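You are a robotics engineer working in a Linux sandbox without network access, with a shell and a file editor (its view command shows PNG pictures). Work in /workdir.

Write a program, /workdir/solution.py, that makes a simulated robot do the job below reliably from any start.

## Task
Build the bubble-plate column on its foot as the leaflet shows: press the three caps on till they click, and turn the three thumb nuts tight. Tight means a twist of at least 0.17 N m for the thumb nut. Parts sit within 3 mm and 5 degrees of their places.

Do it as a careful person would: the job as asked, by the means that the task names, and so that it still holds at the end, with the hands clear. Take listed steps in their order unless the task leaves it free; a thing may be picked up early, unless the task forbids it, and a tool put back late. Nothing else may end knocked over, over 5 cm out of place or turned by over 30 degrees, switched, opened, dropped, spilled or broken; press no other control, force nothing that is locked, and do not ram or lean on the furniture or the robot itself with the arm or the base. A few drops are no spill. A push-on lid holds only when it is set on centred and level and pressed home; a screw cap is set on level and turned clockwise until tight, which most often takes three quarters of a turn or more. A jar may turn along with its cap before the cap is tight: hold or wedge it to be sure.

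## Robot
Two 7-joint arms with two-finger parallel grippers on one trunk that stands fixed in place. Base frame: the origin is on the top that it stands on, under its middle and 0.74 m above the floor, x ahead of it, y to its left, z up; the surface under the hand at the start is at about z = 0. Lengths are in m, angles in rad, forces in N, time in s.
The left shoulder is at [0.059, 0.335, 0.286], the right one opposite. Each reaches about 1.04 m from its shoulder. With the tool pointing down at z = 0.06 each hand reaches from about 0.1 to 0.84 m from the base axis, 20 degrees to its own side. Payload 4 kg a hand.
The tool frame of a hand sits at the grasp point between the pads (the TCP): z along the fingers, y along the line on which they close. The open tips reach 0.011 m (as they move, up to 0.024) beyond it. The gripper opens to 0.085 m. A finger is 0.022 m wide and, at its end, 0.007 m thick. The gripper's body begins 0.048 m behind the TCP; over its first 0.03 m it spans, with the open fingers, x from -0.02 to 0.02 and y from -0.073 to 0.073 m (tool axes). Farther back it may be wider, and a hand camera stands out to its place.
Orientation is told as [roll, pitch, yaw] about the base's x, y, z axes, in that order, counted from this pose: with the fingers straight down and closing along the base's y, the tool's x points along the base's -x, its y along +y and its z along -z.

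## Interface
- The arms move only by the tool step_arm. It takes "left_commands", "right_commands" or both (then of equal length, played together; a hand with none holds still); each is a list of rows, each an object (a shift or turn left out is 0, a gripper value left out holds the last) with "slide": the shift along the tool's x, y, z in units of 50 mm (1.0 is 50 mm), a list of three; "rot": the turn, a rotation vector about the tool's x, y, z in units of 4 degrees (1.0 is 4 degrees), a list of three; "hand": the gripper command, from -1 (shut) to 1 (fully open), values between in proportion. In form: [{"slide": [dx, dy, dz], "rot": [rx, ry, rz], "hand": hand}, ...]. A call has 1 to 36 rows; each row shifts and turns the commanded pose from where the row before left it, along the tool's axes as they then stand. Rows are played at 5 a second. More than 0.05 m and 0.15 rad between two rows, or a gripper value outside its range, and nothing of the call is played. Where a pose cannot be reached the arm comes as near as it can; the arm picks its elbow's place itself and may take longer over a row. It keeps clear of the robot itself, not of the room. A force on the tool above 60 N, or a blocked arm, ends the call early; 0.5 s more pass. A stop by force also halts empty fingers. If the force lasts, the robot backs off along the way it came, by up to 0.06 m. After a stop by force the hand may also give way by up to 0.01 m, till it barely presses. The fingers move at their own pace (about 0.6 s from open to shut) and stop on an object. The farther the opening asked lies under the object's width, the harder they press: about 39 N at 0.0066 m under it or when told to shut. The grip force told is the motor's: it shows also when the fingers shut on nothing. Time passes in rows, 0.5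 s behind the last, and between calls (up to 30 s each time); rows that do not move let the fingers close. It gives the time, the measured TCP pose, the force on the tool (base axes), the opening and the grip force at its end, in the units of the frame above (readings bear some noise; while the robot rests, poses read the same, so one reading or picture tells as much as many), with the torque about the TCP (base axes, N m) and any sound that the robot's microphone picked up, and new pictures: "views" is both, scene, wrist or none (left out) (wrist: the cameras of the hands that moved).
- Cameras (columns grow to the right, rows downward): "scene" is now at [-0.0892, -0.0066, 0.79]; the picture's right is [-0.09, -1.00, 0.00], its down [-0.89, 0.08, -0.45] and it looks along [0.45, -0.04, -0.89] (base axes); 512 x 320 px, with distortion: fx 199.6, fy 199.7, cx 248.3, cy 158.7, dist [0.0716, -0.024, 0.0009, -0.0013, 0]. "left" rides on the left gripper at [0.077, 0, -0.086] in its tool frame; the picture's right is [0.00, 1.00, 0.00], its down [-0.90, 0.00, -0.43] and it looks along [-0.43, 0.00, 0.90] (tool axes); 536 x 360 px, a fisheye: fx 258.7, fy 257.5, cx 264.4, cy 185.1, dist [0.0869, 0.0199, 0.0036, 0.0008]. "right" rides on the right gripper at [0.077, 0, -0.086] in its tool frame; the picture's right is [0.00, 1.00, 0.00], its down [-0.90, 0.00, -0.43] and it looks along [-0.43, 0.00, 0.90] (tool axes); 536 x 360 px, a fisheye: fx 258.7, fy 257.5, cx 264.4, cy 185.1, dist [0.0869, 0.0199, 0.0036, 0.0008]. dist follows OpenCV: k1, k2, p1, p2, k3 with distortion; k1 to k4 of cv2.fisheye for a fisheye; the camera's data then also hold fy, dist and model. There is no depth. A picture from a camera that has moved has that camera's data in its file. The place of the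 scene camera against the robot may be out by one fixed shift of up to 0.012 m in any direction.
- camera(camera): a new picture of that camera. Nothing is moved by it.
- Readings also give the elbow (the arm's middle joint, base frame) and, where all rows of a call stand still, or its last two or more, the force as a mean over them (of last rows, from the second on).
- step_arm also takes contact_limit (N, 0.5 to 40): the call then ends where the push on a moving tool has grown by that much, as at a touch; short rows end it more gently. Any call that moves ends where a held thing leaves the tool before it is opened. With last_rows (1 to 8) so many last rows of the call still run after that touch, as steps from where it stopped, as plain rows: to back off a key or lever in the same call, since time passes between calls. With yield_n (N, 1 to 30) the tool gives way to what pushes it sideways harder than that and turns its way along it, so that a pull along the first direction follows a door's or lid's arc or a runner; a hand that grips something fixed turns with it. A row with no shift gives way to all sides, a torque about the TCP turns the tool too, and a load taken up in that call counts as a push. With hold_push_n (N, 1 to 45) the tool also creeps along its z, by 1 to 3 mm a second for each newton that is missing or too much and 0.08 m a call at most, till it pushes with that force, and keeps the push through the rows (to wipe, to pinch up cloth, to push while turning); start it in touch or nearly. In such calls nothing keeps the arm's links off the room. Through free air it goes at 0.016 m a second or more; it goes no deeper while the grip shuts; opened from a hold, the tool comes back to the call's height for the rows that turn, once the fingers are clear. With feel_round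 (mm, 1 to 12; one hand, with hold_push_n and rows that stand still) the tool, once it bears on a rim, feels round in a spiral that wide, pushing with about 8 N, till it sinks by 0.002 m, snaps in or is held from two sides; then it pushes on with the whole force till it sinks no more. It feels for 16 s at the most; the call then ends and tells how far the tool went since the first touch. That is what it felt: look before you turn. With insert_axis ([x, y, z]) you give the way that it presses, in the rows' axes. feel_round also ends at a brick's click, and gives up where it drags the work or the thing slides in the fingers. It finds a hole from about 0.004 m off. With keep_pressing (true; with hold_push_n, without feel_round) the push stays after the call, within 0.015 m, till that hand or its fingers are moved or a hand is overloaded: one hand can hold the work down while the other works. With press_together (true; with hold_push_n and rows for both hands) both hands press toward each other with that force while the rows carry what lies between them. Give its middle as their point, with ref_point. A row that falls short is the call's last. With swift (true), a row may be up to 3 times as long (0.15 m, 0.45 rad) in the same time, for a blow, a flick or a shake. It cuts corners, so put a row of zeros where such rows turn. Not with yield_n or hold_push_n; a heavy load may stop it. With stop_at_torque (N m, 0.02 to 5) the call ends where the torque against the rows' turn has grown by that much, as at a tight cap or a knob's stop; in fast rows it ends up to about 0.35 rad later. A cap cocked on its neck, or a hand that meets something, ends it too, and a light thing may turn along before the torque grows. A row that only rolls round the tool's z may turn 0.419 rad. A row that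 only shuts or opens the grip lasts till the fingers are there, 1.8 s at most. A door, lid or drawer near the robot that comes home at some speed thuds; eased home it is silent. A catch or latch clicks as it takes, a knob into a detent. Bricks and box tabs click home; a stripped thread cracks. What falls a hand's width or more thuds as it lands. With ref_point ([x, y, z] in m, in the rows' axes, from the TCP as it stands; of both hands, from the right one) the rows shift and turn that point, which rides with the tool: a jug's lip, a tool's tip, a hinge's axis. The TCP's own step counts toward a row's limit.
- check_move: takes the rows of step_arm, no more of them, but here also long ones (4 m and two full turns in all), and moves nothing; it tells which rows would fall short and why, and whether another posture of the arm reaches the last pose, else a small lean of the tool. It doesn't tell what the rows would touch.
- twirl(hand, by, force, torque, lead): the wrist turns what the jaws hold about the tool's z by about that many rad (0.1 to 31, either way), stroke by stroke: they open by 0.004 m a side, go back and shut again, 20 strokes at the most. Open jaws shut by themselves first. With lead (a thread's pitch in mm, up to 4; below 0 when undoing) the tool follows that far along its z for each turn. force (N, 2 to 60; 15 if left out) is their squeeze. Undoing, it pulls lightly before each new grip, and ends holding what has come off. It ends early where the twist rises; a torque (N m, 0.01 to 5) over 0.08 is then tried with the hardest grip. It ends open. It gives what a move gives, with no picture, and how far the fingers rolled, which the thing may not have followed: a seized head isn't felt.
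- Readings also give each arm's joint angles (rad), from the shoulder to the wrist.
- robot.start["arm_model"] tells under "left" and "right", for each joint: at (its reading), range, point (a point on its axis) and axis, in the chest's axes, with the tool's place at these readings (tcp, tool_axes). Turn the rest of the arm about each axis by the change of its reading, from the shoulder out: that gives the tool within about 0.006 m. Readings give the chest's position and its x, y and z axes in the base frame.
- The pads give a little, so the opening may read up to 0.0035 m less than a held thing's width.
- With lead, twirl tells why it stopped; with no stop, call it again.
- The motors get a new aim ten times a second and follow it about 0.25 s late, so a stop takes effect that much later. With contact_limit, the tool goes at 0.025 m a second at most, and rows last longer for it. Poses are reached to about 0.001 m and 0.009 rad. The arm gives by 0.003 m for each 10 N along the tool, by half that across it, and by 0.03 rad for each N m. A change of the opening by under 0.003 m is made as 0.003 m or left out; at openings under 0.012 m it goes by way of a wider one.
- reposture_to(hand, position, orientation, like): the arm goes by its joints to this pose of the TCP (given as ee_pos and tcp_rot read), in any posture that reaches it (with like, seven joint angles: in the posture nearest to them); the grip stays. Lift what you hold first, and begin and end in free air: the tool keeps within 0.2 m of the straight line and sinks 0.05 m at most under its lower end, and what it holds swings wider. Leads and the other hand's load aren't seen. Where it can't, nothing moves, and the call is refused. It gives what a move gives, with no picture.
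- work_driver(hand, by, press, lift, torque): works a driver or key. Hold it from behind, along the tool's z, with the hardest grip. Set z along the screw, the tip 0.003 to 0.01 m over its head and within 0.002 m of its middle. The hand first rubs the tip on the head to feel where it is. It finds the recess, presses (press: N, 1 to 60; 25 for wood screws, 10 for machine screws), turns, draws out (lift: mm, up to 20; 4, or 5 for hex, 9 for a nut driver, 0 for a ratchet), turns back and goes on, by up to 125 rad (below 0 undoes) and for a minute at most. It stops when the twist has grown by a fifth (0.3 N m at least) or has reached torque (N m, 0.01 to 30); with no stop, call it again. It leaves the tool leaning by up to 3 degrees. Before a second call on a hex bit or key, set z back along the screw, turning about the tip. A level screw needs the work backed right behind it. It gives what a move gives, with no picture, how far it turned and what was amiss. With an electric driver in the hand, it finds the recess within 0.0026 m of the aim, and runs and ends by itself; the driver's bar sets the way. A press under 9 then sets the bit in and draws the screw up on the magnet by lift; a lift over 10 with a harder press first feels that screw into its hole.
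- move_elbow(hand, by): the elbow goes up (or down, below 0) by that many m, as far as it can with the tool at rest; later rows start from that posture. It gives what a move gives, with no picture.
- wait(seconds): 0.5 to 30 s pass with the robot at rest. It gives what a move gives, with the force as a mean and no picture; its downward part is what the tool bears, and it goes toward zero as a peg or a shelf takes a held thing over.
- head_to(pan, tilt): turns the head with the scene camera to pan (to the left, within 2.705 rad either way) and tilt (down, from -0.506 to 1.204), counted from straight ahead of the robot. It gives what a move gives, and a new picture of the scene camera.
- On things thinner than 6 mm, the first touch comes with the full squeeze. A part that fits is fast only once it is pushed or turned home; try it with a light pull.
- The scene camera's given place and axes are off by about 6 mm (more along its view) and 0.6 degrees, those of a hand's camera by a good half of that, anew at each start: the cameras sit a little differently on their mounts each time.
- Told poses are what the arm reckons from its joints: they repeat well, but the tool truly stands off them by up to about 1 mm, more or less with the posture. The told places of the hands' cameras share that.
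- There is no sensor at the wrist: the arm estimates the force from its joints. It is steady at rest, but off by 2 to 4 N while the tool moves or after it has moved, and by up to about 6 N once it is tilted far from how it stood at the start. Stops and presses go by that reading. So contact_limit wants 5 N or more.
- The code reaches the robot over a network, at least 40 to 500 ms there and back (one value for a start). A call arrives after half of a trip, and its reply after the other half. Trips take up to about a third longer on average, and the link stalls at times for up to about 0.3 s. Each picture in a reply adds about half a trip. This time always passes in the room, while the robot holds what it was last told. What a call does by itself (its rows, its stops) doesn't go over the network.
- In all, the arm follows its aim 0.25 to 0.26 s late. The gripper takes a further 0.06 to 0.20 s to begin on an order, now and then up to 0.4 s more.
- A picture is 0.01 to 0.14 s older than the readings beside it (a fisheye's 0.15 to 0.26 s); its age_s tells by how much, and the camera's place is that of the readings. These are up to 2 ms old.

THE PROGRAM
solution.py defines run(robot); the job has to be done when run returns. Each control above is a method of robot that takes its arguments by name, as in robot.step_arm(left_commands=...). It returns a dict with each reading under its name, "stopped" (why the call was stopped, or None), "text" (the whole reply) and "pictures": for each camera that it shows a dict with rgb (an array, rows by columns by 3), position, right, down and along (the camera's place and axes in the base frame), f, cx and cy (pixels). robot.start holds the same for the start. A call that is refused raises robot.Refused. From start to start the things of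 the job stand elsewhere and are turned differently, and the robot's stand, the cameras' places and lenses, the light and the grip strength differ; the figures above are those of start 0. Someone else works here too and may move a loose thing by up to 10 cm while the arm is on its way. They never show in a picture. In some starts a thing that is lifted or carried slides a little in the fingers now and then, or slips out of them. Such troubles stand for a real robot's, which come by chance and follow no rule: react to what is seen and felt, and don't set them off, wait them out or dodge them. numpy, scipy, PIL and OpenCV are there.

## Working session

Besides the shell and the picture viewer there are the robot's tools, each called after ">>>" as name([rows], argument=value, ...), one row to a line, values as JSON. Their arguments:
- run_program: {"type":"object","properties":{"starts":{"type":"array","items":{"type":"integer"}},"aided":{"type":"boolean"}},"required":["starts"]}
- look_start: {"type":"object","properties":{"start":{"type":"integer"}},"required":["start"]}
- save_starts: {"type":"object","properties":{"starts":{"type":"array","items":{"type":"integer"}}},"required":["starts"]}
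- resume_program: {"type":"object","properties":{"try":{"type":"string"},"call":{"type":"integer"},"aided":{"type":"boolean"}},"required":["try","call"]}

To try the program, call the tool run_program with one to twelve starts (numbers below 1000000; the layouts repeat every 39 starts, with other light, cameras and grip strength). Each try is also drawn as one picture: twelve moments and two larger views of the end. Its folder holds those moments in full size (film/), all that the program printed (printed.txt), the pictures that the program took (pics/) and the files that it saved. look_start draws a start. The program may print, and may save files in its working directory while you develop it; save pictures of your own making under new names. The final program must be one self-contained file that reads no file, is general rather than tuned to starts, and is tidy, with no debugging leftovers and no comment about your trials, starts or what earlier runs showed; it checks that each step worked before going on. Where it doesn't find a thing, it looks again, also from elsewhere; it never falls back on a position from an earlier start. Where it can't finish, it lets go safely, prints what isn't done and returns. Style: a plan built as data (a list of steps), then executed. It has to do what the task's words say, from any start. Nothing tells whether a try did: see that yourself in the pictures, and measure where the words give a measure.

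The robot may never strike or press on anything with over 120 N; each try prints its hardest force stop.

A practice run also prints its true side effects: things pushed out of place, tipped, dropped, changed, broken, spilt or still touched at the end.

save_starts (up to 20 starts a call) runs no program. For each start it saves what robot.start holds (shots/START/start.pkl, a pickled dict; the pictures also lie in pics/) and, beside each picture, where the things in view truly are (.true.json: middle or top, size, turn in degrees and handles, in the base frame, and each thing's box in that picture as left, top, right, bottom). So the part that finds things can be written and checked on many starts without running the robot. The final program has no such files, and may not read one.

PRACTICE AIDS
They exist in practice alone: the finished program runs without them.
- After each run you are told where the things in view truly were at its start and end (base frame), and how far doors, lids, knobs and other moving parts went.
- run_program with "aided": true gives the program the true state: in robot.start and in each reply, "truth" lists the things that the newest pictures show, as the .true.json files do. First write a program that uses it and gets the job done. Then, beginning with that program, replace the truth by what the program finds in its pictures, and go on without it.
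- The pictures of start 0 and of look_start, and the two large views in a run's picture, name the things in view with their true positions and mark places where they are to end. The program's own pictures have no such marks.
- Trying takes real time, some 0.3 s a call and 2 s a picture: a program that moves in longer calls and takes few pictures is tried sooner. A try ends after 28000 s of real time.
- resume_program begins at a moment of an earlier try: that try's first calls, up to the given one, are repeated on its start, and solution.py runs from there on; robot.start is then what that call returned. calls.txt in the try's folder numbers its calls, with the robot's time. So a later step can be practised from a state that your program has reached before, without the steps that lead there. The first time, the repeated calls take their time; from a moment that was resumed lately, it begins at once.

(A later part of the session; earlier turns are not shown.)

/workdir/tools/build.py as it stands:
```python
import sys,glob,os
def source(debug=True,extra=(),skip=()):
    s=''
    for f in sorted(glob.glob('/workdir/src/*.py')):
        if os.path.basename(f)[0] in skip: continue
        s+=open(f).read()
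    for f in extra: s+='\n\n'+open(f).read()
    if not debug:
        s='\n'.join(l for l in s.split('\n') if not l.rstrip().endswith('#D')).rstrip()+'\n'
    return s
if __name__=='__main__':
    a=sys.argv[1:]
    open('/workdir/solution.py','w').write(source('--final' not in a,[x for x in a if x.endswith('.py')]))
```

```bash
cd /workdir; cat src/i_steps.py src/j_run.py src/z_debug.py; cat /tmp/r74.py; cat /tmp/t1.py
```

```text
# ---------------------------------------------------------------- the steps

@dataclass(frozen=True)
class Seat:
    """A part's place, in millimetres: the height of its underside there and where it first meets the column,
    how much higher it may stop, and its offset from the axis of the part that centres it."""
    shape: Shape
    base: Shape
    height: float
    entry: float
    slack: float
    radius: float = 0.0
    angle: float = 0.0


THREAD = 1 * MM
NUT_DOWN, NUT_TIGHT = 128.4 * MM, 127 * MM
TIGHT, SQUEEZE = 0.22, 27


def seen_by(world, arm):
    """From the column's poses to the same as this arm reckons them."""
    return arm.foot @ inverse(world.column[0].pose)


def seat_pose(world, seat):
    base = next(thing for thing in world.column if thing.shape is seat.base)
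    yaw = yaw_of(world.column[0].pose)
    yaw += wrap(yaw_of(base.pose) - yaw, TURN / 3) if base.shape.period else 0.0
    place = base.pose[:3, 3] * [1, 1, 0] + polar(seat.radius * MM, yaw + seat.angle * DEG, seat.height * MM)
    return pose(place) @ spin(yaw)


def builders(world):
    return [arm for arm in world.arms if arm.foot is not None]


def examine(world, seat, arms=None, least=LIKELY):
    """The part in or near its seat as close views show it, or None."""
    goal = seat_pose(world, seat)
    target = apply(goal, seat.shape.middle)
    top = max(thing.skin[:, 2].max() for thing in world.column + [Thing(seat.shape, goal)])
    views = world.look_round(target, top + 0.125 - target[2], arms or builders(world))
    views = [view for view in views if view.arm is views[-1].arm]
    if not views:
        raise Trouble("the column cannot be looked at")
    frame = seen_by(world, views[0].arm)
    others = [Thing(thing.shape, frame @ thing.pose) for thing in world.column if thing is not world.seated.get(seat)]
    bands = np.split(np.arange(-6, seat.entry - seat.height + 3) * MM, [4, 9])
    shifts = [np.vstack([disc(2 * MM, MM) + z * UP for z in band]) for band in bands]
    leeway = np.array([3 * MM, 3 * MM, 3 * MM, 3 * DEG, 3 * DEG, 3 * DEG * bool(seat.shape.period)])
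    fit = max((refine(slid(Thing(seat.shape, frame @ goal), views, band, others), views, leeway, others, (2.5, 1.5, 1.5))
               for band in shifts), key=lambda thing: thing.support)
    fit = Thing(fit.shape, inverse(frame) @ fit.pose, credit(fit, views, others) if fit.shape is not GLASS else fit.support)
    note("  examined", seat.shape.name, tell(inverse(goal) @ fit.pose), round(fit.support, 2), versus(fit))  #D
    return fit if fit.support > least else None


def confirm(world, seat, arms=None, least=LIKELY):
    """Looks whether the part sits in its seat, and if so counts it as a part of the column."""
    fit, goal = examine(world, seat, arms, least), seat_pose(world, seat)
    if fit is None:
        return False
    world.loose = [thing for thing in world.loose if thing.shape is not fit.shape or apart(thing.middle, fit.middle) > 0.015]
    proud = (fit.pose - goal)[2, 3] / MM
    if apart(fit.pose, goal) > 2.5 * MM or not -5 < proud < max(seat.slack, 2.8) or tilt_of(fit.pose) > 4.5 * DEG:
        world.loose.append(fit)
        return False
    world.seated[seat] = Thing(fit.shape, pose([*fit.pose[:2, 3], goal[2, 3]]) @ spin(yaw_of(fit.pose)), fit.support)
    world.column.append(world.seated[seat])
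    return True


def clear_foot(world):
    """Takes out whatever lies in the foot."""
    while inside := [thing for thing in world.loose if apart(thing.middle, world.column[0].pose) < RING.radius]:
        stand_aside(world, *world.locate(inside[0].shape, inside[0].middle))


def fetch(world, seat):
    """Gets a part for this seat into a hand that can set it in; gives that arm."""
    for most in (2.8, np.inf, np.inf, np.inf, np.inf):
        thing, views = world.locate(seat.shape)
        goals = [(arm, seen_by(world, arm) @ seat_pose(world, seat)) for arm in builders(world)]
        grasp = plan_grasp(world, thing, goals, False, thing.pose)
        if grasp.cost < most:
            take(world, thing, views, grasp)
            return grasp.arm
        stand_aside(world, thing, views)
    raise Trouble(f"there is no way to bring the {seat.shape.name} to its place")


def clicks(arm):
    return any(word in sound for sound in arm.heard for word in ("snap", "click"))


def set_in(world, seat):
    """Puts a part into its seat. A cap is pressed on before it is let go, and is never lifted once it has clicked."""
    if seat in world.tried and confirm(world, seat, least=SURE):
        return
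    arm = fetch(world, seat)
    tool, opening = bring(world, arm, seen_by(world, arm) @ seat_pose(world, seat), seat.entry * MM)
    world.tried.add(seat)
    idle = arm.borne
    arm.heard.clear()
    try:
        lower(arm, tool, seat.slack * MM, searches=3)
    except Trouble:
        if not clicks(arm):
            raise
    if seat.shape is CAP and not clicks(arm):
        arm.push(26)
    if seat.shape is CAP and clicks(arm):
        world.clicked.add(seat)
    arm.ease(idle)
    let_go(world, arm, opening)
    if not confirm(world, seat, [arm]):
        raise Trouble(f"the {seat.shape.name} does not sit in its place")


def reach_for(world, thing, height, width):
    """Brings the arm that has it easiest down over a part of the column, its finger tips to this height."""
    choices = []
    for arm in builders(world):
        place = apply(seen_by(world, arm), thing.pose[:3, 3] * [1, 1, 0]) + (height + tip_reach(width)) * UP
        poses = [pose(place) @ spin(yaw) @ DOWN for yaw in np.arange(0, TURN, 6 * DEG)]
        cost, tool, opening = world.room(arm, but=[thing]).easiest(poses, width)
        choices.append((cost + 0.3 * arm.parked, arm, tool, opening))
    _, arm, tool, opening = min(choices, key=lambda choice: choice[0])
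    if tool is None:
        raise Trouble(f"the {thing.shape.name} cannot be reached")
    opening = opening if width else 0.0
    world.travel(arm, world.room(arm).clear_of(tool, UP, opening), opening)
    arm.creep(shifted(tool, 0.014 * UP), 4 * MM)
    arm.creep(tool)
    return arm


def press_home(world, seat):
    """Presses a cap that has not clicked yet with the shut finger tips."""
    if seat in world.clicked:
        return
    cap = world.seated[seat]
    arm = reach_for(world, cap, cap.pose[2, 3] + CAP.height + 6 * MM, 0.0)
    idle = arm.borne
    arm.heard.clear()
    arm.touch(shifted(arm.aim, -0.012 * UP))
    for force in (30, 40):
        if not clicks(arm):
            arm.push(force)
    arm.ease(idle)
    withdraw(world, arm)
    if not clicks(arm):
        raise Trouble("the cap does not click")
    world.clicked.add(seat)


def turn_nut(arm, nut, angle, **options):
    """Turns the nut between the fingers clockwise by this angle, or till the twist stops them."""
    rolled, stopped = 0.0, None
    while not stopped and rolled < angle - 0.3:
        reply = arm.call("twirl", hand=arm.name, by=angle - rolled, lead=THREAD / MM, **options)
        stopped, rolled = reply["stopped"], rolled + max(abs(reply.get("fingers rolled", 0.0)), 0.5)
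    arm.aim = arm.pose
    nut.pose[2, 3] = max(nut.pose[2, 3] - rolled / TURN * THREAD, NUT_TIGHT)
    if stopped and "twist" not in stopped and "too hard" not in stopped:
        raise Trouble(f"turning the nut ended since {stopped}")


def reach_nut(world, nut):
    return reach_for(world, nut, nut.pose[2, 3] + 5.5 * MM, width_of(NUT))


def run_down(world, seat):
    """Turns a nut down its rod until it is just over the flange."""
    nut = world.seated[seat]
    for _ in range(4):
        arm = reach_nut(world, nut)
        turn_nut(arm, nut, max(1.0, (nut.pose[2, 3] - NUT_DOWN) / THREAD * TURN))
        withdraw(world, arm)
        fit = examine(world, seat)
        if fit is None:
            raise Trouble("the nut is not on its rod")
        nut.pose[2, 3] = fit.pose[2, 3]
        if nut.pose[2, 3] < NUT_DOWN + 0.9 * MM:
            return
    raise Trouble("the nut does not run down its rod")


def squeeze_nut(arm):
    """Squeezes the nut firmly, but no harder than needed; gives the force by which the gripper falls short of that."""
    for under in (2 * MM, 5.5 * MM, width_of(NUT)):
        arm.grip(width_of(NUT) - under)
        if abs(arm.width - width_of(NUT)) > 3 * MM:
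            raise Trouble("the fingers did not close on the nut")
        if arm.reading("grasp_force") >= SQUEEZE:
            break
    return max(0.0, SQUEEZE - arm.reading("grasp_force"))


def stands_fast(arm):
    """Whether the nut between the fingers stays put when they turn.

    The wrist's torque reading is too rough for a thumb nut, so the pads serve as a slip clutch: with a firm squeeze it
    takes some 0.25 N m to make them ride over the corners of the nut's facets, which shows in their opening. A weak
    gripper gives only about 0.2 N m, and goes on for more strokes to get all of that into the nut.
    """
    start = arm.aim
    for stroke in itertools.count(1):
        arm.go(start)
        lack, widths, fast = squeeze_nut(arm), [arm.width], False
        while len(widths) < 19 and (lack or not fast):
            arm.follow([arm.aim @ spin(3.5 * DEG)])
            widths.append(arm.width)
            changes = [change for change in np.diff(widths) if change]
            fast = any(change > 0 for change in changes[:-1])
        note("    slip test", round(lack), np.round(np.array(widths) / MM, 1))  #D
        arm.grip(width_of(NUT) + 10 * MM)
        if not fast or stroke > lack:
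            return fast


def tighten(world, seats):
    """Tightens the nuts by turns, a little at a time so that the flange stays level, until all three stand fast."""
    for _ in range(12):
        fast = []
        for nut in map(world.seated.get, seats):
            arm = reach_nut(world, nut)
            fast.append(stands_fast(arm))
            if not fast[-1]:
                turn_nut(arm, nut, 2.6, torque=TIGHT)
            withdraw(world, arm)
        note("  round", fast)  #D
        if all(fast):
            return
    raise Trouble("the nuts do not get tight")


# ---------------------------------------------------------------- the plan

CAP_SEATS = [Seat(CAP, PLATE, 51, 67, 4, RISER_CIRCLE, angle) for angle in (60, 180, 300)]
NUT_SEATS = [Seat(NUT, FOOT, 133, 136, 1.7, ROD_CIRCLE, angle) for angle in (0, 120, 240)]
PLAN = [
    ("find the foot and the parts", World.take_stock),
    ("clear the foot", clear_foot),
    ("slide the plate down the rods", set_in, Seat(PLATE, FOOT, 48, 136, 2.5)),
    ("put the pipe into the plate", set_in, Seat(PIPE, PLATE, 33, 51, 2.5)),
    *[step for number, seat in enumerate(CAP_SEATS, 1) for step in (
        (f"set cap {number} on its riser", set_in, seat),
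        (f"press cap {number} till it clicks", press_home, seat))],
    ("stand the glass on the plate", set_in, Seat(GLASS, PLATE, 50.7, 56, 2.5)),
    ("lay the gasket on the glass", set_in, Seat(GASKET, GLASS, 114, 121, 2.5)),
    ("slide the flange onto the rods", set_in, Seat(FLANGE, FOOT, 124, 136, 2.5)),
    *[step for number, seat in enumerate(NUT_SEATS, 1) for step in (
        (f"set nut {number} on its rod", set_in, seat),
        (f"run nut {number} down", run_down, seat))],
    ("turn the three nuts tight", tighten, NUT_SEATS),
]
ATTEMPTS = 8


def recover(world, unload):
    """Gets the hands free and clear after a step has gone wrong."""
    for arm in world.arms:
        if arm.parked or world.table is None:
            continue
        arm.rest()
        arm.aim = arm.pose
        if arm.load and arm.width < 3 * MM:
            world.last_seen[arm.load.shape] = arm.pose[:3, 3] * [1, 1, 0]
            arm.load = None
        if not arm.load and arm.reading("grasp_force") > 5:
            arm.grip(arm.width + 8 * MM)
        withdraw(world, arm)
        if arm.load:
            unload(world, arm)


def get_clear(world):
    """Recovers with ever simpler ways to get rid of a held part; tells whether one has worked."""
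    for unload in (put_away, partial(put_away, blind=True), partial(put_away, blind=True), leave_load):
        try:
            recover(world, unload)
            return True
        except Trouble as trouble:
            print(f"getting clear: {trouble}")
            note("TROUBLE in recovery", trouble)  #D
    return False


def perform(world, title, action, *arguments):
    """Tries a step until it has worked; tells whether it has."""
    for _ in range(ATTEMPTS):
        try:
            note("STEP", title)  #D
            action(world, *arguments)
            return True
        except Trouble as trouble:
            print(f"{title}: {trouble}")
            note("TROUBLE", trouble)  #D
        if not get_clear(world):
            break
    return False


def stand_back(world):
    for arm in world.arms:
        if arm.load:
            leave_load(world, arm)
        world.park(arm)


def run(robot):
    robot = spy(robot)  #D
    world = World(robot)
    done = len(list(itertools.takewhile(lambda step: perform(world, *step), PLAN)))
    if world.table is not None:
        perform(world, "take the hands away", stand_back)
    if done < len(PLAN):
        print("Not done: " + "; ".join(title for title, *_ in PLAN[done:]))
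    else:
        print("The column is built: all three caps clicked and all three nuts are tight.")
    note("END", done, len(PLAN), round(time.process_time()))  #D


import pickle, time  #D
LOG = open("log.txt", "a", buffering=1) if not __name__.startswith("sol_") else None  #D
SHOTS, TRUTH = [], []; np.set_printoptions(suppress=True, legacy="1.25")  #D
def note(*words):  #D
    print(*words, file=LOG)  #D
def tell(T):  #D
    return f"{np.round(T[:3, 3] / MM, 1)} yaw {yaw_of(T) / DEG:.1f} tilt {tilt_of(T) / DEG:.1f}"  #D
def trace(arm, control, arguments, reply):  #D
    if control == "wait" and not reply.get("heard") and arguments["seconds"] == 0.5: return  #D
    extra = {k: v for k, v in reply.items() if not k.startswith(("left", "right", "chest", "head pan", "time_s", "text", "pictures", "truth", "stopped"))}  #D
    opts = " ".join(f"{k[0] if k.endswith('commands') else k}={len(v) if k.endswith('commands') else v}" for k, v in arguments.items())  #D
    note(f"      [{reply['time_s']:.0f}] {control} {opts} p {tell(arm.pose @ DOWN)} F {arm.reading('contact_force')} w {arm.width} q {np.round(arm.reading('joint angles'), 1)}", (reply["stopped"] or "")[:110], extra or "")  #D
def trace_view(arm, picture):  #D
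    packed = dict(picture, rgb=cv2.imencode(".png", picture["rgb"])[1])  #D
    pickle.dump(dict(pic=packed, hand=arm.name, tool=arm.pose, width=arm.width, fix=arm.camera_fix, truth=list(TRUTH)), open(f"v{len(SHOTS):03d}.pkl", "wb"))  #D
    note(f"      picture v{len(SHOTS):03d} {arm.name}")  #D
    SHOTS.append(0)  #D
def spy(robot):  #D
    class Spy:  #D
        def __getattr__(self, name):  #D
            return getattr(robot, name)  #D
        def camera(self, **arguments):  #D
            reply = robot.camera(**arguments)  #D
            TRUTH[:] = reply.get("truth", [])  #D
            return reply  #D
    return Spy()  #D
def versus(thing):  #D
    near = [t for t in TRUTH if thing.shape.name in t["name"].split()[-1]]  #D
    if not near: return ""  #D
    t = min(near, key=lambda t: np.linalg.norm(thing.middle - t["centre"]))  #D
    return f"TRUE-EST {np.round((t['centre'] - thing.middle) / MM, 1)} yaw {t['yaw']} tilt {t['tilt']}"  #D
import sys; sys.path.insert(0,'/tmp')
from t1 import *
w.table=table_of('045_start74'); w.column=[Thing(FOOT,pose([0.19,0.15,0]))]; w.fixtures[1]=Thing(LEAFLET,pose([0.501,0.2046,0])@spin(-1.5*DEG))
a=w.arms[1]; room=w.room(a)
V,T,A=shots('045_start74',37,38); a.aim=V[0].tool; a.readings['right_joint angles']=[1.3,.8,-.1,1.3,0,.8,.5]
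p=a.present_posture(); print(p, room.free(a.aim,FULL_OPEN), a.strain(a.aim))
for h in (0.12,0.14,0.18,0.22,0.27,0.32):
    T=a.from_posture(a.raised(p,h)); print(h, round(room.free(T,FULL_OPEN),4), round(a.strain(T,TURN),2), np.round(T[:3,3],3))
print(w.table.frame[:3,3], yaw_of(w.table.frame)/DEG)
goal=a.from_posture([0.29,-70*DEG,0.38,np.pi,0,0]); b=a.posture(goal)
print('route',room.route(goal,FULL_OPEN) is not None, room.free(goal,FULL_OPEN))
for detour,height in itertools.product(range(4),(0.22,0.38)):
    up, over = a.raised(p, height), a.raised(b, height)
    clear = np.r_[0.4, (p[1] + b[1]) / 4, max(up[2], over[2])]
    between = [[], [np.r_[over[:3], up[3:]]], [np.r_[up[:3], over[3:]]],[np.r_[clear, up[3:]], np.r_[clear, over[3:]]]][detour]
    st_=[p,up,*between,over,b]
    path=sum([a.sweep(x,y) for x,y in zip(st_,st_[1:]) if not np.allclose(x,y)],[])
    F=[room.free(T,FULL_OPEN) for T in path]; k=int(np.argmin(F)); T=path[k]
    links=a.links(*a.joints(T)); D=cdist(links,room.points[room.tall])-room.radii[room.tall]; i,j=np.unravel_index(D.argmin(),D.shape)
    print(detour,height,round(min(F),3),round(max(a.strain(T,TURN) for T in path),2),np.round(a.posture(T),2),'link',i,np.round(links[i],2),np.round(room.points[room.tall][j],2),round(D.min()-0.06,3))
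import sys; sys.path.insert(0,'/workdir/tools')
from lib import *
S.note=lambda *a: None
st=load('/workdir/shots/11/start.pkl')
class R: start=st
w=World(R); w.table=table_of('034_start11')
for a in w.arms:
    T=a.from_posture([0.29,a.side*70*DEG,0.38,np.pi,0,0]); e,wr=a.joints(T)
    hand=T[:3,3]-np.linspace(0.02,WRIST,7)[:,None]*T[:3,2]; L=a.links(e,wr)
    a.berth=np.vstack([hand,L]),np.r_[0.06,.1,.1,.1,.06,.06,.06,[0.075]*len(L)]
w.column=[Thing(FOOT,pose([0.34,0.1,0]))]
w.fixtures.append(Thing(LEAFLET,pose([0.66,0.169,0])))
if __name__=='__main__':
  spot=np.array([0.38,-0.08,0])
  for shape in (NUT,CAP,PIPE):
    print(shape.name,len(grips(shape,True)))
    for tilt in TILTS[shape]+[np.pi]:
      out=[];t0=time.time()
      for yaw in np.arange(0,360,45) if tilt<3 else [0]:
        th=resting(shape,spot,0,tilt,yaw*DEG)
        g=plan_grasp(w,th,[(a,pose(spot)) for a in w.arms],True)
        out.append(f"{yaw}:{g.arm.name[0]}{g.cost:.1f}/{tilt_of(g.grip@DOWN)/DEG:.0f}" if g.arm else f"{yaw}:-")
      print('  ',round(tilt/DEG),*out,f"{time.time()-t0:.0f}s")
      if tilt>3:
        t0=time.time(); g=plan_aside(w,th,spot+[0,-0.1,0]); print('     aside',g.cost,g.arm and (tell(g.goal),tell(g.grip@DOWN)),time.time()-t0)
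```

```bash
cd /workdir; cat tools/lib.py | head -60; python3 /tmp/r74.py; tail -30 runs/045_start74/log.txt | cut -c1-260
```

```text
import os; os.environ['OMP_NUM_THREADS']='1'; os.environ['OPENBLAS_NUM_THREADS']='1'
import sys,pickle,time,glob; sys.path.insert(0,'/workdir/tools')
import build
open('/tmp/sol_%d.py'%os.getpid(),'w').write(build.source()); sys.path.insert(0,'/tmp')
S=__import__('sol_%d'%os.getpid()); globals().update({k:v for k,v in vars(S).items() if not k.startswith('__')})
np.set_printoptions(precision=4,suppress=True,linewidth=200); cv2.setNumThreads(1)
def load(f): return pickle.load(open(f,'rb'))
def tile(ims,n):
    ims=list(ims)
    while len(ims)%n: ims.append(ims[0]*0)
    return np.vstack([np.hstack(ims[i:i+n]) for i in range(0,len(ims),n)])
def save(im,name='a'): cv2.imwrite(f'/workdir/v/{name}.png',np.ascontiguousarray(np.clip(im,0,255).astype(np.uint8)[...,::-1]))
class FakeArm:
    def __init__(s,n): s.name=n; s.camera_fix=np.zeros(9)
def survey(f):
    d=load(f if f.endswith('pkl') else f'/workdir/runs/{f}/survey.pkl'); A={n:FakeArm(n) for n in ('left','right')}
    return [View(v['pic'],A[v['hand']],v['tool'],v['width']) for v in d['views']],d['truth'],A,d
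NAMES={'bubble plate':'PLATE','overflow pipe':'PIPE','sight glass':'GLASS','red gasket':'GASKET','brass flange':'FLANGE','bubble cap':'CAP','thumb nut':'NUT','leaflet':'LEAFLET'}
def overlay(view,things,others=(),size=400,pad=10,col=(0,255,0)):
    o=[outline(t,view,[x for x in list(things)+list(others) if x is not t]) for t in things]
    px=np.vstack([x[1] for x in o]); nr=np.vstack([x[2] for x in o])
    if len(px)==0: return np.zeros((size,size,3),np.uint8)
    c=(px.min(0)+px.max(0))/2; z=size/(np.ptp(px,axis=0).max()+2*pad)
    M=np.array([[z,0,size/2-z*c[0]],[0,z,size/2-z*c[1]]]); im=cv2.warpAffine(view.lens['rgb'],M,(size,size),flags=cv2.INTER_CUBIC)
    off,ok=nearest_edges(view,px,nr,1.5)
    for p,f,k in zip(px,off,ok):
        q=p*z+M[:,2]; cv2.circle(im,(int(q[0]*16),int(q[1]*16)),18,col if k and abs(f)<0.6 else (255,0,255),-1,cv2.LINE_AA,4)
    return im[::-1,::-1]
def shots(run,first=0,last=999,A=None):
    A=A or {n:FakeArm(n) for n in ('left','right')}; V=[]; T=[]
    for f in sorted(glob.glob(f'/workdir/runs/{run}/v[0-9]*.pkl'))[first:last]:
        d=load(f); p=dict(d['pic']); p['rgb']=cv2.imdecode(p['rgb'],1)
        v=View(p,A[d['hand']],d['tool'],d['width']); v.truth=d['truth']; v.fix=d['fix']; V.append(v)
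        for t in d['truth']:
            if not any(u['name']==t['name'] and np.allclose(u['centre'],t['centre'],atol=3e-3) for u in T): T.append(t)
    return V,T,A
def table_of(run): return Table(*load(f'/workdir/runs/{run}/table.pkl'))
def fl(im): return np.ascontiguousarray(im.transpose(1,0,*range(2,im.ndim))[::-1,::-1])
[ 0.5817  1.3095  0.1038  3.6681  0.0126 -0.264 ] 0.03 0.5557729065456869
0.12 0.03 0.56 [0.227 0.311 0.12 ]
0.14 0.03 0.56 [0.227 0.311 0.14 ]
0.18 0.03 0.56 [0.227 0.311 0.18 ]
0.22 0.03 0.61 [0.227 0.311 0.22 ]
0.27 0.0212 0.69 [0.227 0.311 0.27 ]
0.32 0.0226 0.79 [0.227 0.311 0.32 ]
[0.61 0.15 0.  ] 0.0
route False 0.03
0 0.22 -0.044 0.83 [ 0.45  0.2   0.29  3.44  0.01 -0.15] link 0 [ 0.12 -0.32  0.43] [-0.   -0.02  0.43] 0.262
0 0.38 -0.044 0.93 [ 0.45  0.2   0.38  3.44  0.01 -0.15] link 0 [ 0.11 -0.32  0.43] [-0.   -0.02  0.43] 0.261
1 0.22 -0.059 0.83 [ 0.45  0.14  0.29  3.67  0.01 -0.26] link 0 [ 0.11 -0.32  0.43] [-0.   -0.02  0.43] 0.265
1 0.38 -0.059 0.93 [ 0.45  0.14  0.38  3.67  0.01 -0.26] link 0 [ 0.11 -0.32  0.44] [-0.   -0.02  0.43] 0.264
2 0.22 -0.019 0.83 [0.46 0.22 0.29 3.14 0.   0.  ] link 0 [ 0.12 -0.32  0.43] [-0.   -0.02  0.43] 0.261
2 0.38 -0.019 0.96 [0.46 0.22 0.38 3.14 0.   0.  ] link 0 [ 0.11 -0.32  0.43] [-0.   -0.02  0.43] 0.26
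3 0.22 -0.029 0.83 [ 0.42  0.19  0.36  3.67  0.01 -0.26] link 0 [ 0.1  -0.32  0.44] [-0.   -0.02  0.43] 0.26
3 0.38 -0.029 0.93 [ 0.42  0.19  0.38  3.67  0.01 -0.26] link 0 [ 0.1  -0.32  0.44] [-0.   -0.02  0.44] 0.26
      [431] step_arm r=1 p [225.9 310.5 127.1] yaw -75.2 tilt 15.0 F [2.3, 1.7, 0.7] w 0.0853 q [ 1.3  0.8 -0.1  1.3  0.1  0.8  0.5]  
STEP take the hands away
TROUBLE there is no clear way for the right arm
      [437] step_arm r=4 p [224.5 310.7 138.7] yaw -75.2 tilt 15.0 F [0.8, 0.0, -0.8] w 0.0853 q [ 1.3  0.8 -0.1  1.2  0.1  0.8  0.5]  
      [438] step_arm r=1 p [224.5 310.5 138.2] yaw -75.2 tilt 15.0 F [0.6, 0.1, -0.4] w 0.0853 q [ 1.3  0.8 -0.1  1.2  0.1  0.8  0.5]  
STEP take the hands away
TROUBLE there is no clear way for the right arm
      [444] step_arm r=4 p [223.3 310.1 150.7] yaw -75.2 tilt 15.0 F [0.8, -0.1, 0.3] w 0.0853 q [ 1.3  0.8 -0.1  1.2  0.1  0.9  0.5]  
      [445] step_arm r=1 p [223.3 310.  150.5] yaw -75.2 tilt 15.0 F [1.0, -0.2, 0.1] w 0.0853 q [ 1.3  0.8 -0.1  1.2  0.1  0.9  0.5]  
STEP take the hands away
TROUBLE there is no clear way for the right arm
      [452] step_arm r=4 p [222.  309.6 163. ] yaw -75.2 tilt 15.0 F [0.0, 0.7, -0.3] w 0.0853 q [ 1.3  0.8 -0.1  1.2  0.1  0.9  0.5]  
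      [452] step_arm r=1 p [222.  309.6 162.5] yaw -75.2 tilt 15.0 F [-0.1, 0.7, -0.2] w 0.0853 q [ 1.3  0.8 -0.1  1.2  0.1  0.9  0.5]  
STEP take the hands away
TROUBLE there is no clear way for the right arm
      [459] step_arm r=4 p [220.3 309.6 174. ] yaw -75.2 tilt 15.0 F [2.5, 0.3, -0.3] w 0.0853 q [ 1.3  0.8 -0.1  1.2  0.   0.9  0.5]  
      [460] step_arm r=1 p [220.3 309.5 174.5] yaw -75.2 tilt 15.0 F [2.0, -1.3, -0.7] w 0.0853 q [ 1.3  0.8 -0.1  1.2  0.   0.9  0.5]  
STEP take the hands away
TROUBLE there is no clear way for the right arm
      [466] step_arm r=4 p [219.2 309.2 186.1] yaw -75.2 tilt 15.0 F [1.4, -0.5, -0.1] w 0.0853 q [ 1.3  0.7 -0.1  1.2  0.   0.9  0.5]  
      [467] step_arm r=1 p [219.  309.2 186. ] yaw -75.2 tilt 15.0 F [1.5, -0.4, -0.2] w 0.0853 q [ 1.3  0.7 -0.1  1.2  0.   0.9  0.5]  
STEP take the hands away
TROUBLE there is no clear way for the right arm
      [473] step_arm r=4 p [217.8 309.2 199. ] yaw -75.2 tilt 15.0 F [0.5, -0.2, -0.6] w 0.0853 q [ 1.3  0.7 -0.1  1.2  0.   1.   0.5]  
      [474] step_arm r=1 p [217.9 309.1 198.5] yaw -75.2 tilt 15.0 F [0.5, 0.0, -0.8] w 0.0853 q [ 1.3  0.7 -0.1  1.2  0.   1.   0.5]  
STEP take the hands away
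TROUBLE there is no clear way for the right arm
      [480] step_arm r=4 p [216.2 308.7 210.6] yaw -75.2 tilt 15.0 F [0.0, 0.3, 0.8] w 0.0853 q [ 1.3  0.7 -0.1  1.2  0.   1.   0.5]  
      [481] step_arm r=1 p [216.3 308.8 210.2] yaw -75.2 tilt 15.0 F [0.1, 0.2, 0.9] w 0.0853 q [ 1.3  0.7 -0.1  1.2  0.   1.   0.5]  
END 3 20 80
```

```bash
cd /workdir; grep -n "" runs/045_start70/log.txt | awk -F'[][]' '{t=$2+0; if (t>=1900 && t<=2060) print}' | cut -c1-230 | head -70; grep -n "19[0-9][0-9]\.\|20[0-4][0-9]\." runs/045_start70/calls.txt | head -60 | cut -c1-120
```

```text
808:      [1914] twirl hand=right by=13.369652413026051 lead=1.0 p [393.2 -49.6 157.2] yaw 4.1 tilt 0.4 F [-1.4, 0.4, 1.8] w 0.0369 q [ 1.4  0.7  1.2  1.8 -0.7  1.2 -3.1]  {'fingers rolled': 12.566, 'strokes': 5}
809:      [1927] twirl hand=right by=0.8036524130260503 lead=1.0 p [393.5 -49.6 157.3] yaw 19.1 tilt 0.4 F [-0.8, 0.2, 2.2] w 0.036 q [ 1.4  0.7  1.1  1.8 -0.6  1.1 -2.9]  {'fingers rolled': 0.803, 'strokes': 1}
810:      [1928] step_arm r=4 p [393.1 -49.7 169.7] yaw 19.1 tilt 0.5 F [-0.2, 0.1, 2.4] w 0.036 q [ 1.4  0.6  1.1  1.8 -0.6  1.1 -2.9]  
811:      [1930] step_arm r=2 p [393.  -49.3 184.8] yaw 19.1 tilt 0.5 F [-0.4, -0.9, 2.1] w 0.036 q [ 1.4  0.6  1.1  1.8 -0.6  1.1 -2.9]  
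812:      [1936] step_arm r=22 p [ 159.1 -602.6  379. ] yaw 110.0 tilt 0.2 F [-0.7, -0.9, 1.5] w 0.036 q [ 0.2 -0.3  1.1  1.7  0.2  1.6 -0.3]  
813:      [1938] move_elbow hand=right by=0.25 p [ 159.2 -602.7  378.9] yaw 110.0 tilt 0.2 F [-0.9, -1.0, 1.9] w 0.036 q [ 0.1 -0.2  1.1  1.7  0.2  1.5 -0.3]  
814:      [1945] step_arm l=26 p [381.6 -70.1 194.3] yaw -119.6 tilt 0.5 F [-0.8, -0.5, -1.0] w 0.0848 q [ 1.   0.6  0.2  1.4 -0.1  1.1 -1.8]  
815:      [1948] step_arm l=1 p [379.6 -70.5 198.7] yaw -120.1 tilt 0.4 F [-0.5, 0.0, -2.2] w 0.0848 q [ 1.   0.6  0.2  1.4 -0.1  1.1 -1.8]  
817:      [1955] step_arm l=24 p [372.3 -33.4 199.1] yaw 134.9 tilt 0.2 F [-0.6, -1.6, -1.4] w 0.0848 q [ 0.7  0.5 -0.2  1.6  0.1  1.1 -0.2]  
819:      [1963] step_arm l=24 p [411.6 -29.1 198.8] yaw 30.0 tilt 0.2 F [-1.8, -0.8, -0.4] w 0.0848 q [ 0.4  0.7 -0.7  1.5  0.4  1.2  1.5]  
820:      [1965] move_elbow hand=left by=0.25 p [411.4 -29.  199.1] yaw 30.1 tilt 0.1 F [-0.7, -1.4, -0.6] w 0.0848 q [ 0.5  0.6 -0.4  1.5  0.2  1.1  1.6]  
824:      [1974] step_arm l=29 p [160.  604.2 380. ] yaw -110.3 tilt 0.2 F [0.9, -0.3, -0.9] w 0.0848 q [-0.6 -0.1  0.6  1.7  0.   1.5 -0.1]  
825:      [1981] step_arm r=25 p [ 341.4 -432.7  108.9] yaw -89.9 tilt 0.3 F [-0.8, -1.4, 2.2] w 0.0853 q [ 1.9 -0.6  1.9  2.3  0.9  0.8  1. ]  
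826:      [1983] move_elbow hand=right by=0.25 p [ 341.7 -433.1  109.5] yaw -90.1 tilt 0.3 F [-0.9, -0.5, 1.8] w 0.0853 q [ 2.3 -0.4  2.6  2.3  0.3  0.6  1.7]  
828:      [1991] step_arm r=24 p [ 331.  -421.3  109.2] yaw 165.0 tilt 0.1 F [-1.1, -1.4, 2.8] w 0.0853 q [ 2.3 -0.3  2.6  2.3  0.3  0.6 -0.2]  
830:      [1999] step_arm r=27 p [ 359.5 -418.   109.3] yaw 45.0 tilt 0.2 F [-1.1, 1.1, 2.1] w 0.0853 q [ 2.4 -0.4  2.6  2.2  0.3  0.6 -2.3]  
835:      [2007] step_arm r=19 p [ 344.2 -420.8  109.5] yaw 128.2 tilt 0.0 F [0.6, -1.0, 1.9] w 0.0396 q [ 2.  -0.5  2.2  2.3  0.6  0.7 -1.2]  
836:      [2008] move_elbow hand=right by=0.25 p [ 344.1 -420.7  109.5] yaw 128.1 tilt 0.1 F [-0.5, -0.8, 2.6] w 0.0396 q [ 2.2 -0.4  2.5  2.3  0.4  0.6 -1. ]  
840:      [2015] step_arm r=20 contact_limit=8 p [ 343.8 -420.2   47.4] yaw 128.1 tilt 0.0 F [-1.1, -0.5, 1.8] w 0.0392 q [ 2.4 -0.5  2.7  2.3  0.6  0.4 -1.2]  
845:      [2020] step_arm r=10 contact_limit=8 p [ 344.  -420.7   29.3] yaw 128.1 tilt 0.0 F [-1.3, 0.7, 1.7] w 0.0392 q [ 2.5 -0.6  2.8  2.4  0.7  0.3 -1.2]  
850:      [2023] step_arm r=1 p [ 344.  -420.7   29.2] yaw 128.1 tilt 0.0 F [-1.0, 0.6, 1.6] w 0.024 q [ 2.5 -0.6  2.8  2.4  0.7  0.3 -1.2]  
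853:      [2027] step_arm r=4 p [ 343.8 -420.9   39. ] yaw 128.1 tilt 0.0 F [-1.3, -0.1, -0.4] w 0.024 q [ 2.5 -0.6  2.8  2.3  0.6  0.3 -1.2]  
854:      [2030] step_arm r=8 p [ 343.5 -420.7  114.4] yaw 128.1 tilt 0.0 F [-0.9, 0.1, 1.3] w 0.024 q [ 2.2 -0.4  2.5  2.3  0.4  0.6 -1. ]  
855:      [2034] step_arm r=5 p [ 343.9 -419.7  219.9] yaw 128.1 tilt 0.0 F [-0.1, -0.2, 2.1] w 0.024 q [ 2.  -0.1  2.3  2.1  0.1  1.  -0.6]  
856:      [2039] step_arm r=21 p [332.5 -31.1 220.9] yaw 169.0 tilt 0.5 F [-1.3, 0.3, 2.0] w 0.024 q [ 3.1 -0.8  1.6  1.8  0.8  1.4 -1.8]  
857:      [2040] move_elbow hand=right by=0.25 p [332.6 -31.1 220.9] yaw 169.0 tilt 0.5 F [-1.0, 0.3, 1.9] w 0.024 q [ 3.1 -0.8  1.6  1.8  0.8  1.4 -1.8]  
858:      [2042] step_arm r=2 p [332.8 -32.3 204. ] yaw 169.0 tilt 0.5 F [-1.4, 0.7, 2.3] w 0.024 q [ 3.1 -0.8  1.6  1.8  0.9  1.4 -1.9]  
859:      [2043] move_elbow hand=right by=0.25 p [333.3 -32.  204.7] yaw 168.9 tilt 1.0 F [-1.3, 0.3, 2.4] w 0.024 q [ 3.1 -0.8  1.7  1.8  0.8  1.3 -1.8]  
860:      [2045] step_arm r=4 p [333.5 -30.9 204.4] yaw 168.9 tilt 0.9 F [-1.2, 0.2, 2.3] w 0.024 q [ 3.1 -0.8  1.7  1.8  0.8  1.3 -1.8]  
861:      [2048] step_arm r=4 p [333.4 -30.9 204.4] yaw 168.9 tilt 0.9 F [-1.3, 0.1, 2.4] w 0.024 q [ 3.1 -0.8  1.7  1.8  0.8  1.3 -1.8]  
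863:      [2052] step_arm r=5 p [333.3 -30.9 216.8] yaw 168.9 tilt 1.0 F [-0.8, 0.5, 1.8] w 0.024 q [ 3.1 -0.8  1.6  1.8  0.8  1.3 -1.8]  
864:      [2053] step_arm r=1 p [333.3 -30.8 216.6] yaw 168.9 tilt 0.9 F [-0.9, 0.4, 1.8] w 0.024 q [ 3.1 -0.8  1.6  1.8  0.8  1.3 -1.8]  
865:      [2056] step_arm r=16 p [330.4 -27.7 214.4] yaw 171.4 tilt 1.4 F [-1.7, 0.3, 2.8] w 0.024 q [ 3.1 -0.8  1.6  1.8  0.8  1.3 -1.8]  
866:      [2057] move_elbow hand=right by=0.25 p [330.3 -27.8 214.3] yaw 171.4 tilt 1.4 F [-1.7, 0.3, 2.7] w 0.024 q [ 3.1 -0.8  1.6  1.8  0.8  1.3 -1.8]  
867:      [2058] step_arm r=1 p [330.9 -27.9 204.1] yaw 171.4 tilt 1.8 F [-2.1, -0.5, 1.7] w 0.024 q [ 3.1 -0.8  1.7  1.9  0.8  1.3 -1.8]  
868:      [2059] move_elbow hand=right by=0.25 p [330.9 -28.  203.9] yaw 171.4 tilt 1.8 F [-2.0, -0.3, 1.8] w 0.024 q [ 3.1 -0.8  1.7  1.9  0.8  1.3 -1.8]  
885:885 1913.7 s twirl
886:886 1926.7 s twirl
887:887 1928.3 s step_arm
888:888 1929.6 s step_arm
889:889 1930.9 s wait
890:890 1936.4 s step_arm
891:891 1937.8 s move_elbow
892:892 1939.1 s wait
893:893 1945.4 s step_arm
894:894 1946.7 s wait
895:895 1947.8 s step_arm
896:896 1949.0 s wait
897:897 1949.4 s camera
898:898 1955.3 s step_arm
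899:899 1956.6 s wait
900:900 1956.9 s camera
901:901 1962.8 s step_arm
902:902 1964.6 s move_elbow
903:903 1965.9 s wait
904:904 1966.2 s camera
905:905 1973.5 s step_arm
906:906 1974.8 s wait
907:907 1980.8 s step_arm
908:908 1983.3 s move_elbow
909:909 1984.6 s wait
910:910 1985.0 s camera
911:911 1990.9 s step_arm
912:912 1992.2 s wait
913:913 1992.6 s camera
914:914 1999.0 s step_arm
915:915 2000.3 s wait
916:916 2000.7 s camera
917:917 2006.7 s step_arm
918:918 2008.3 s move_elbow
919:919 2009.7 s wait
920:920 2010.0 s camera
921:921 2015.1 s step_arm
922:922 2016.4 s wait
923:923 2016.8 s camera
924:924 2019.8 s step_arm
925:925 2021.2 s wait
926:926 2021.5 s camera
927:927 2023.2 s step_arm
928:928 2024.5 s wait
929:929 2024.8 s camera
930:930 2026.6 s step_arm
931:931 2028.0 s wait
932:932 2030.4 s step_arm
933:933 2031.7 s wait
934:934 2034.2 s step_arm
935:935 2039.2 s step_arm
936:936 2040.4 s move_elbow
937:937 2041.6 s step_arm
938:938 2042.8 s move_elbow
939:939 2044.1 s wait
940:940 2045.1 s step_arm
941:941 2046.5 s wait
942:942 2047.5 s step_arm
943:943 2048.8 s wait
```

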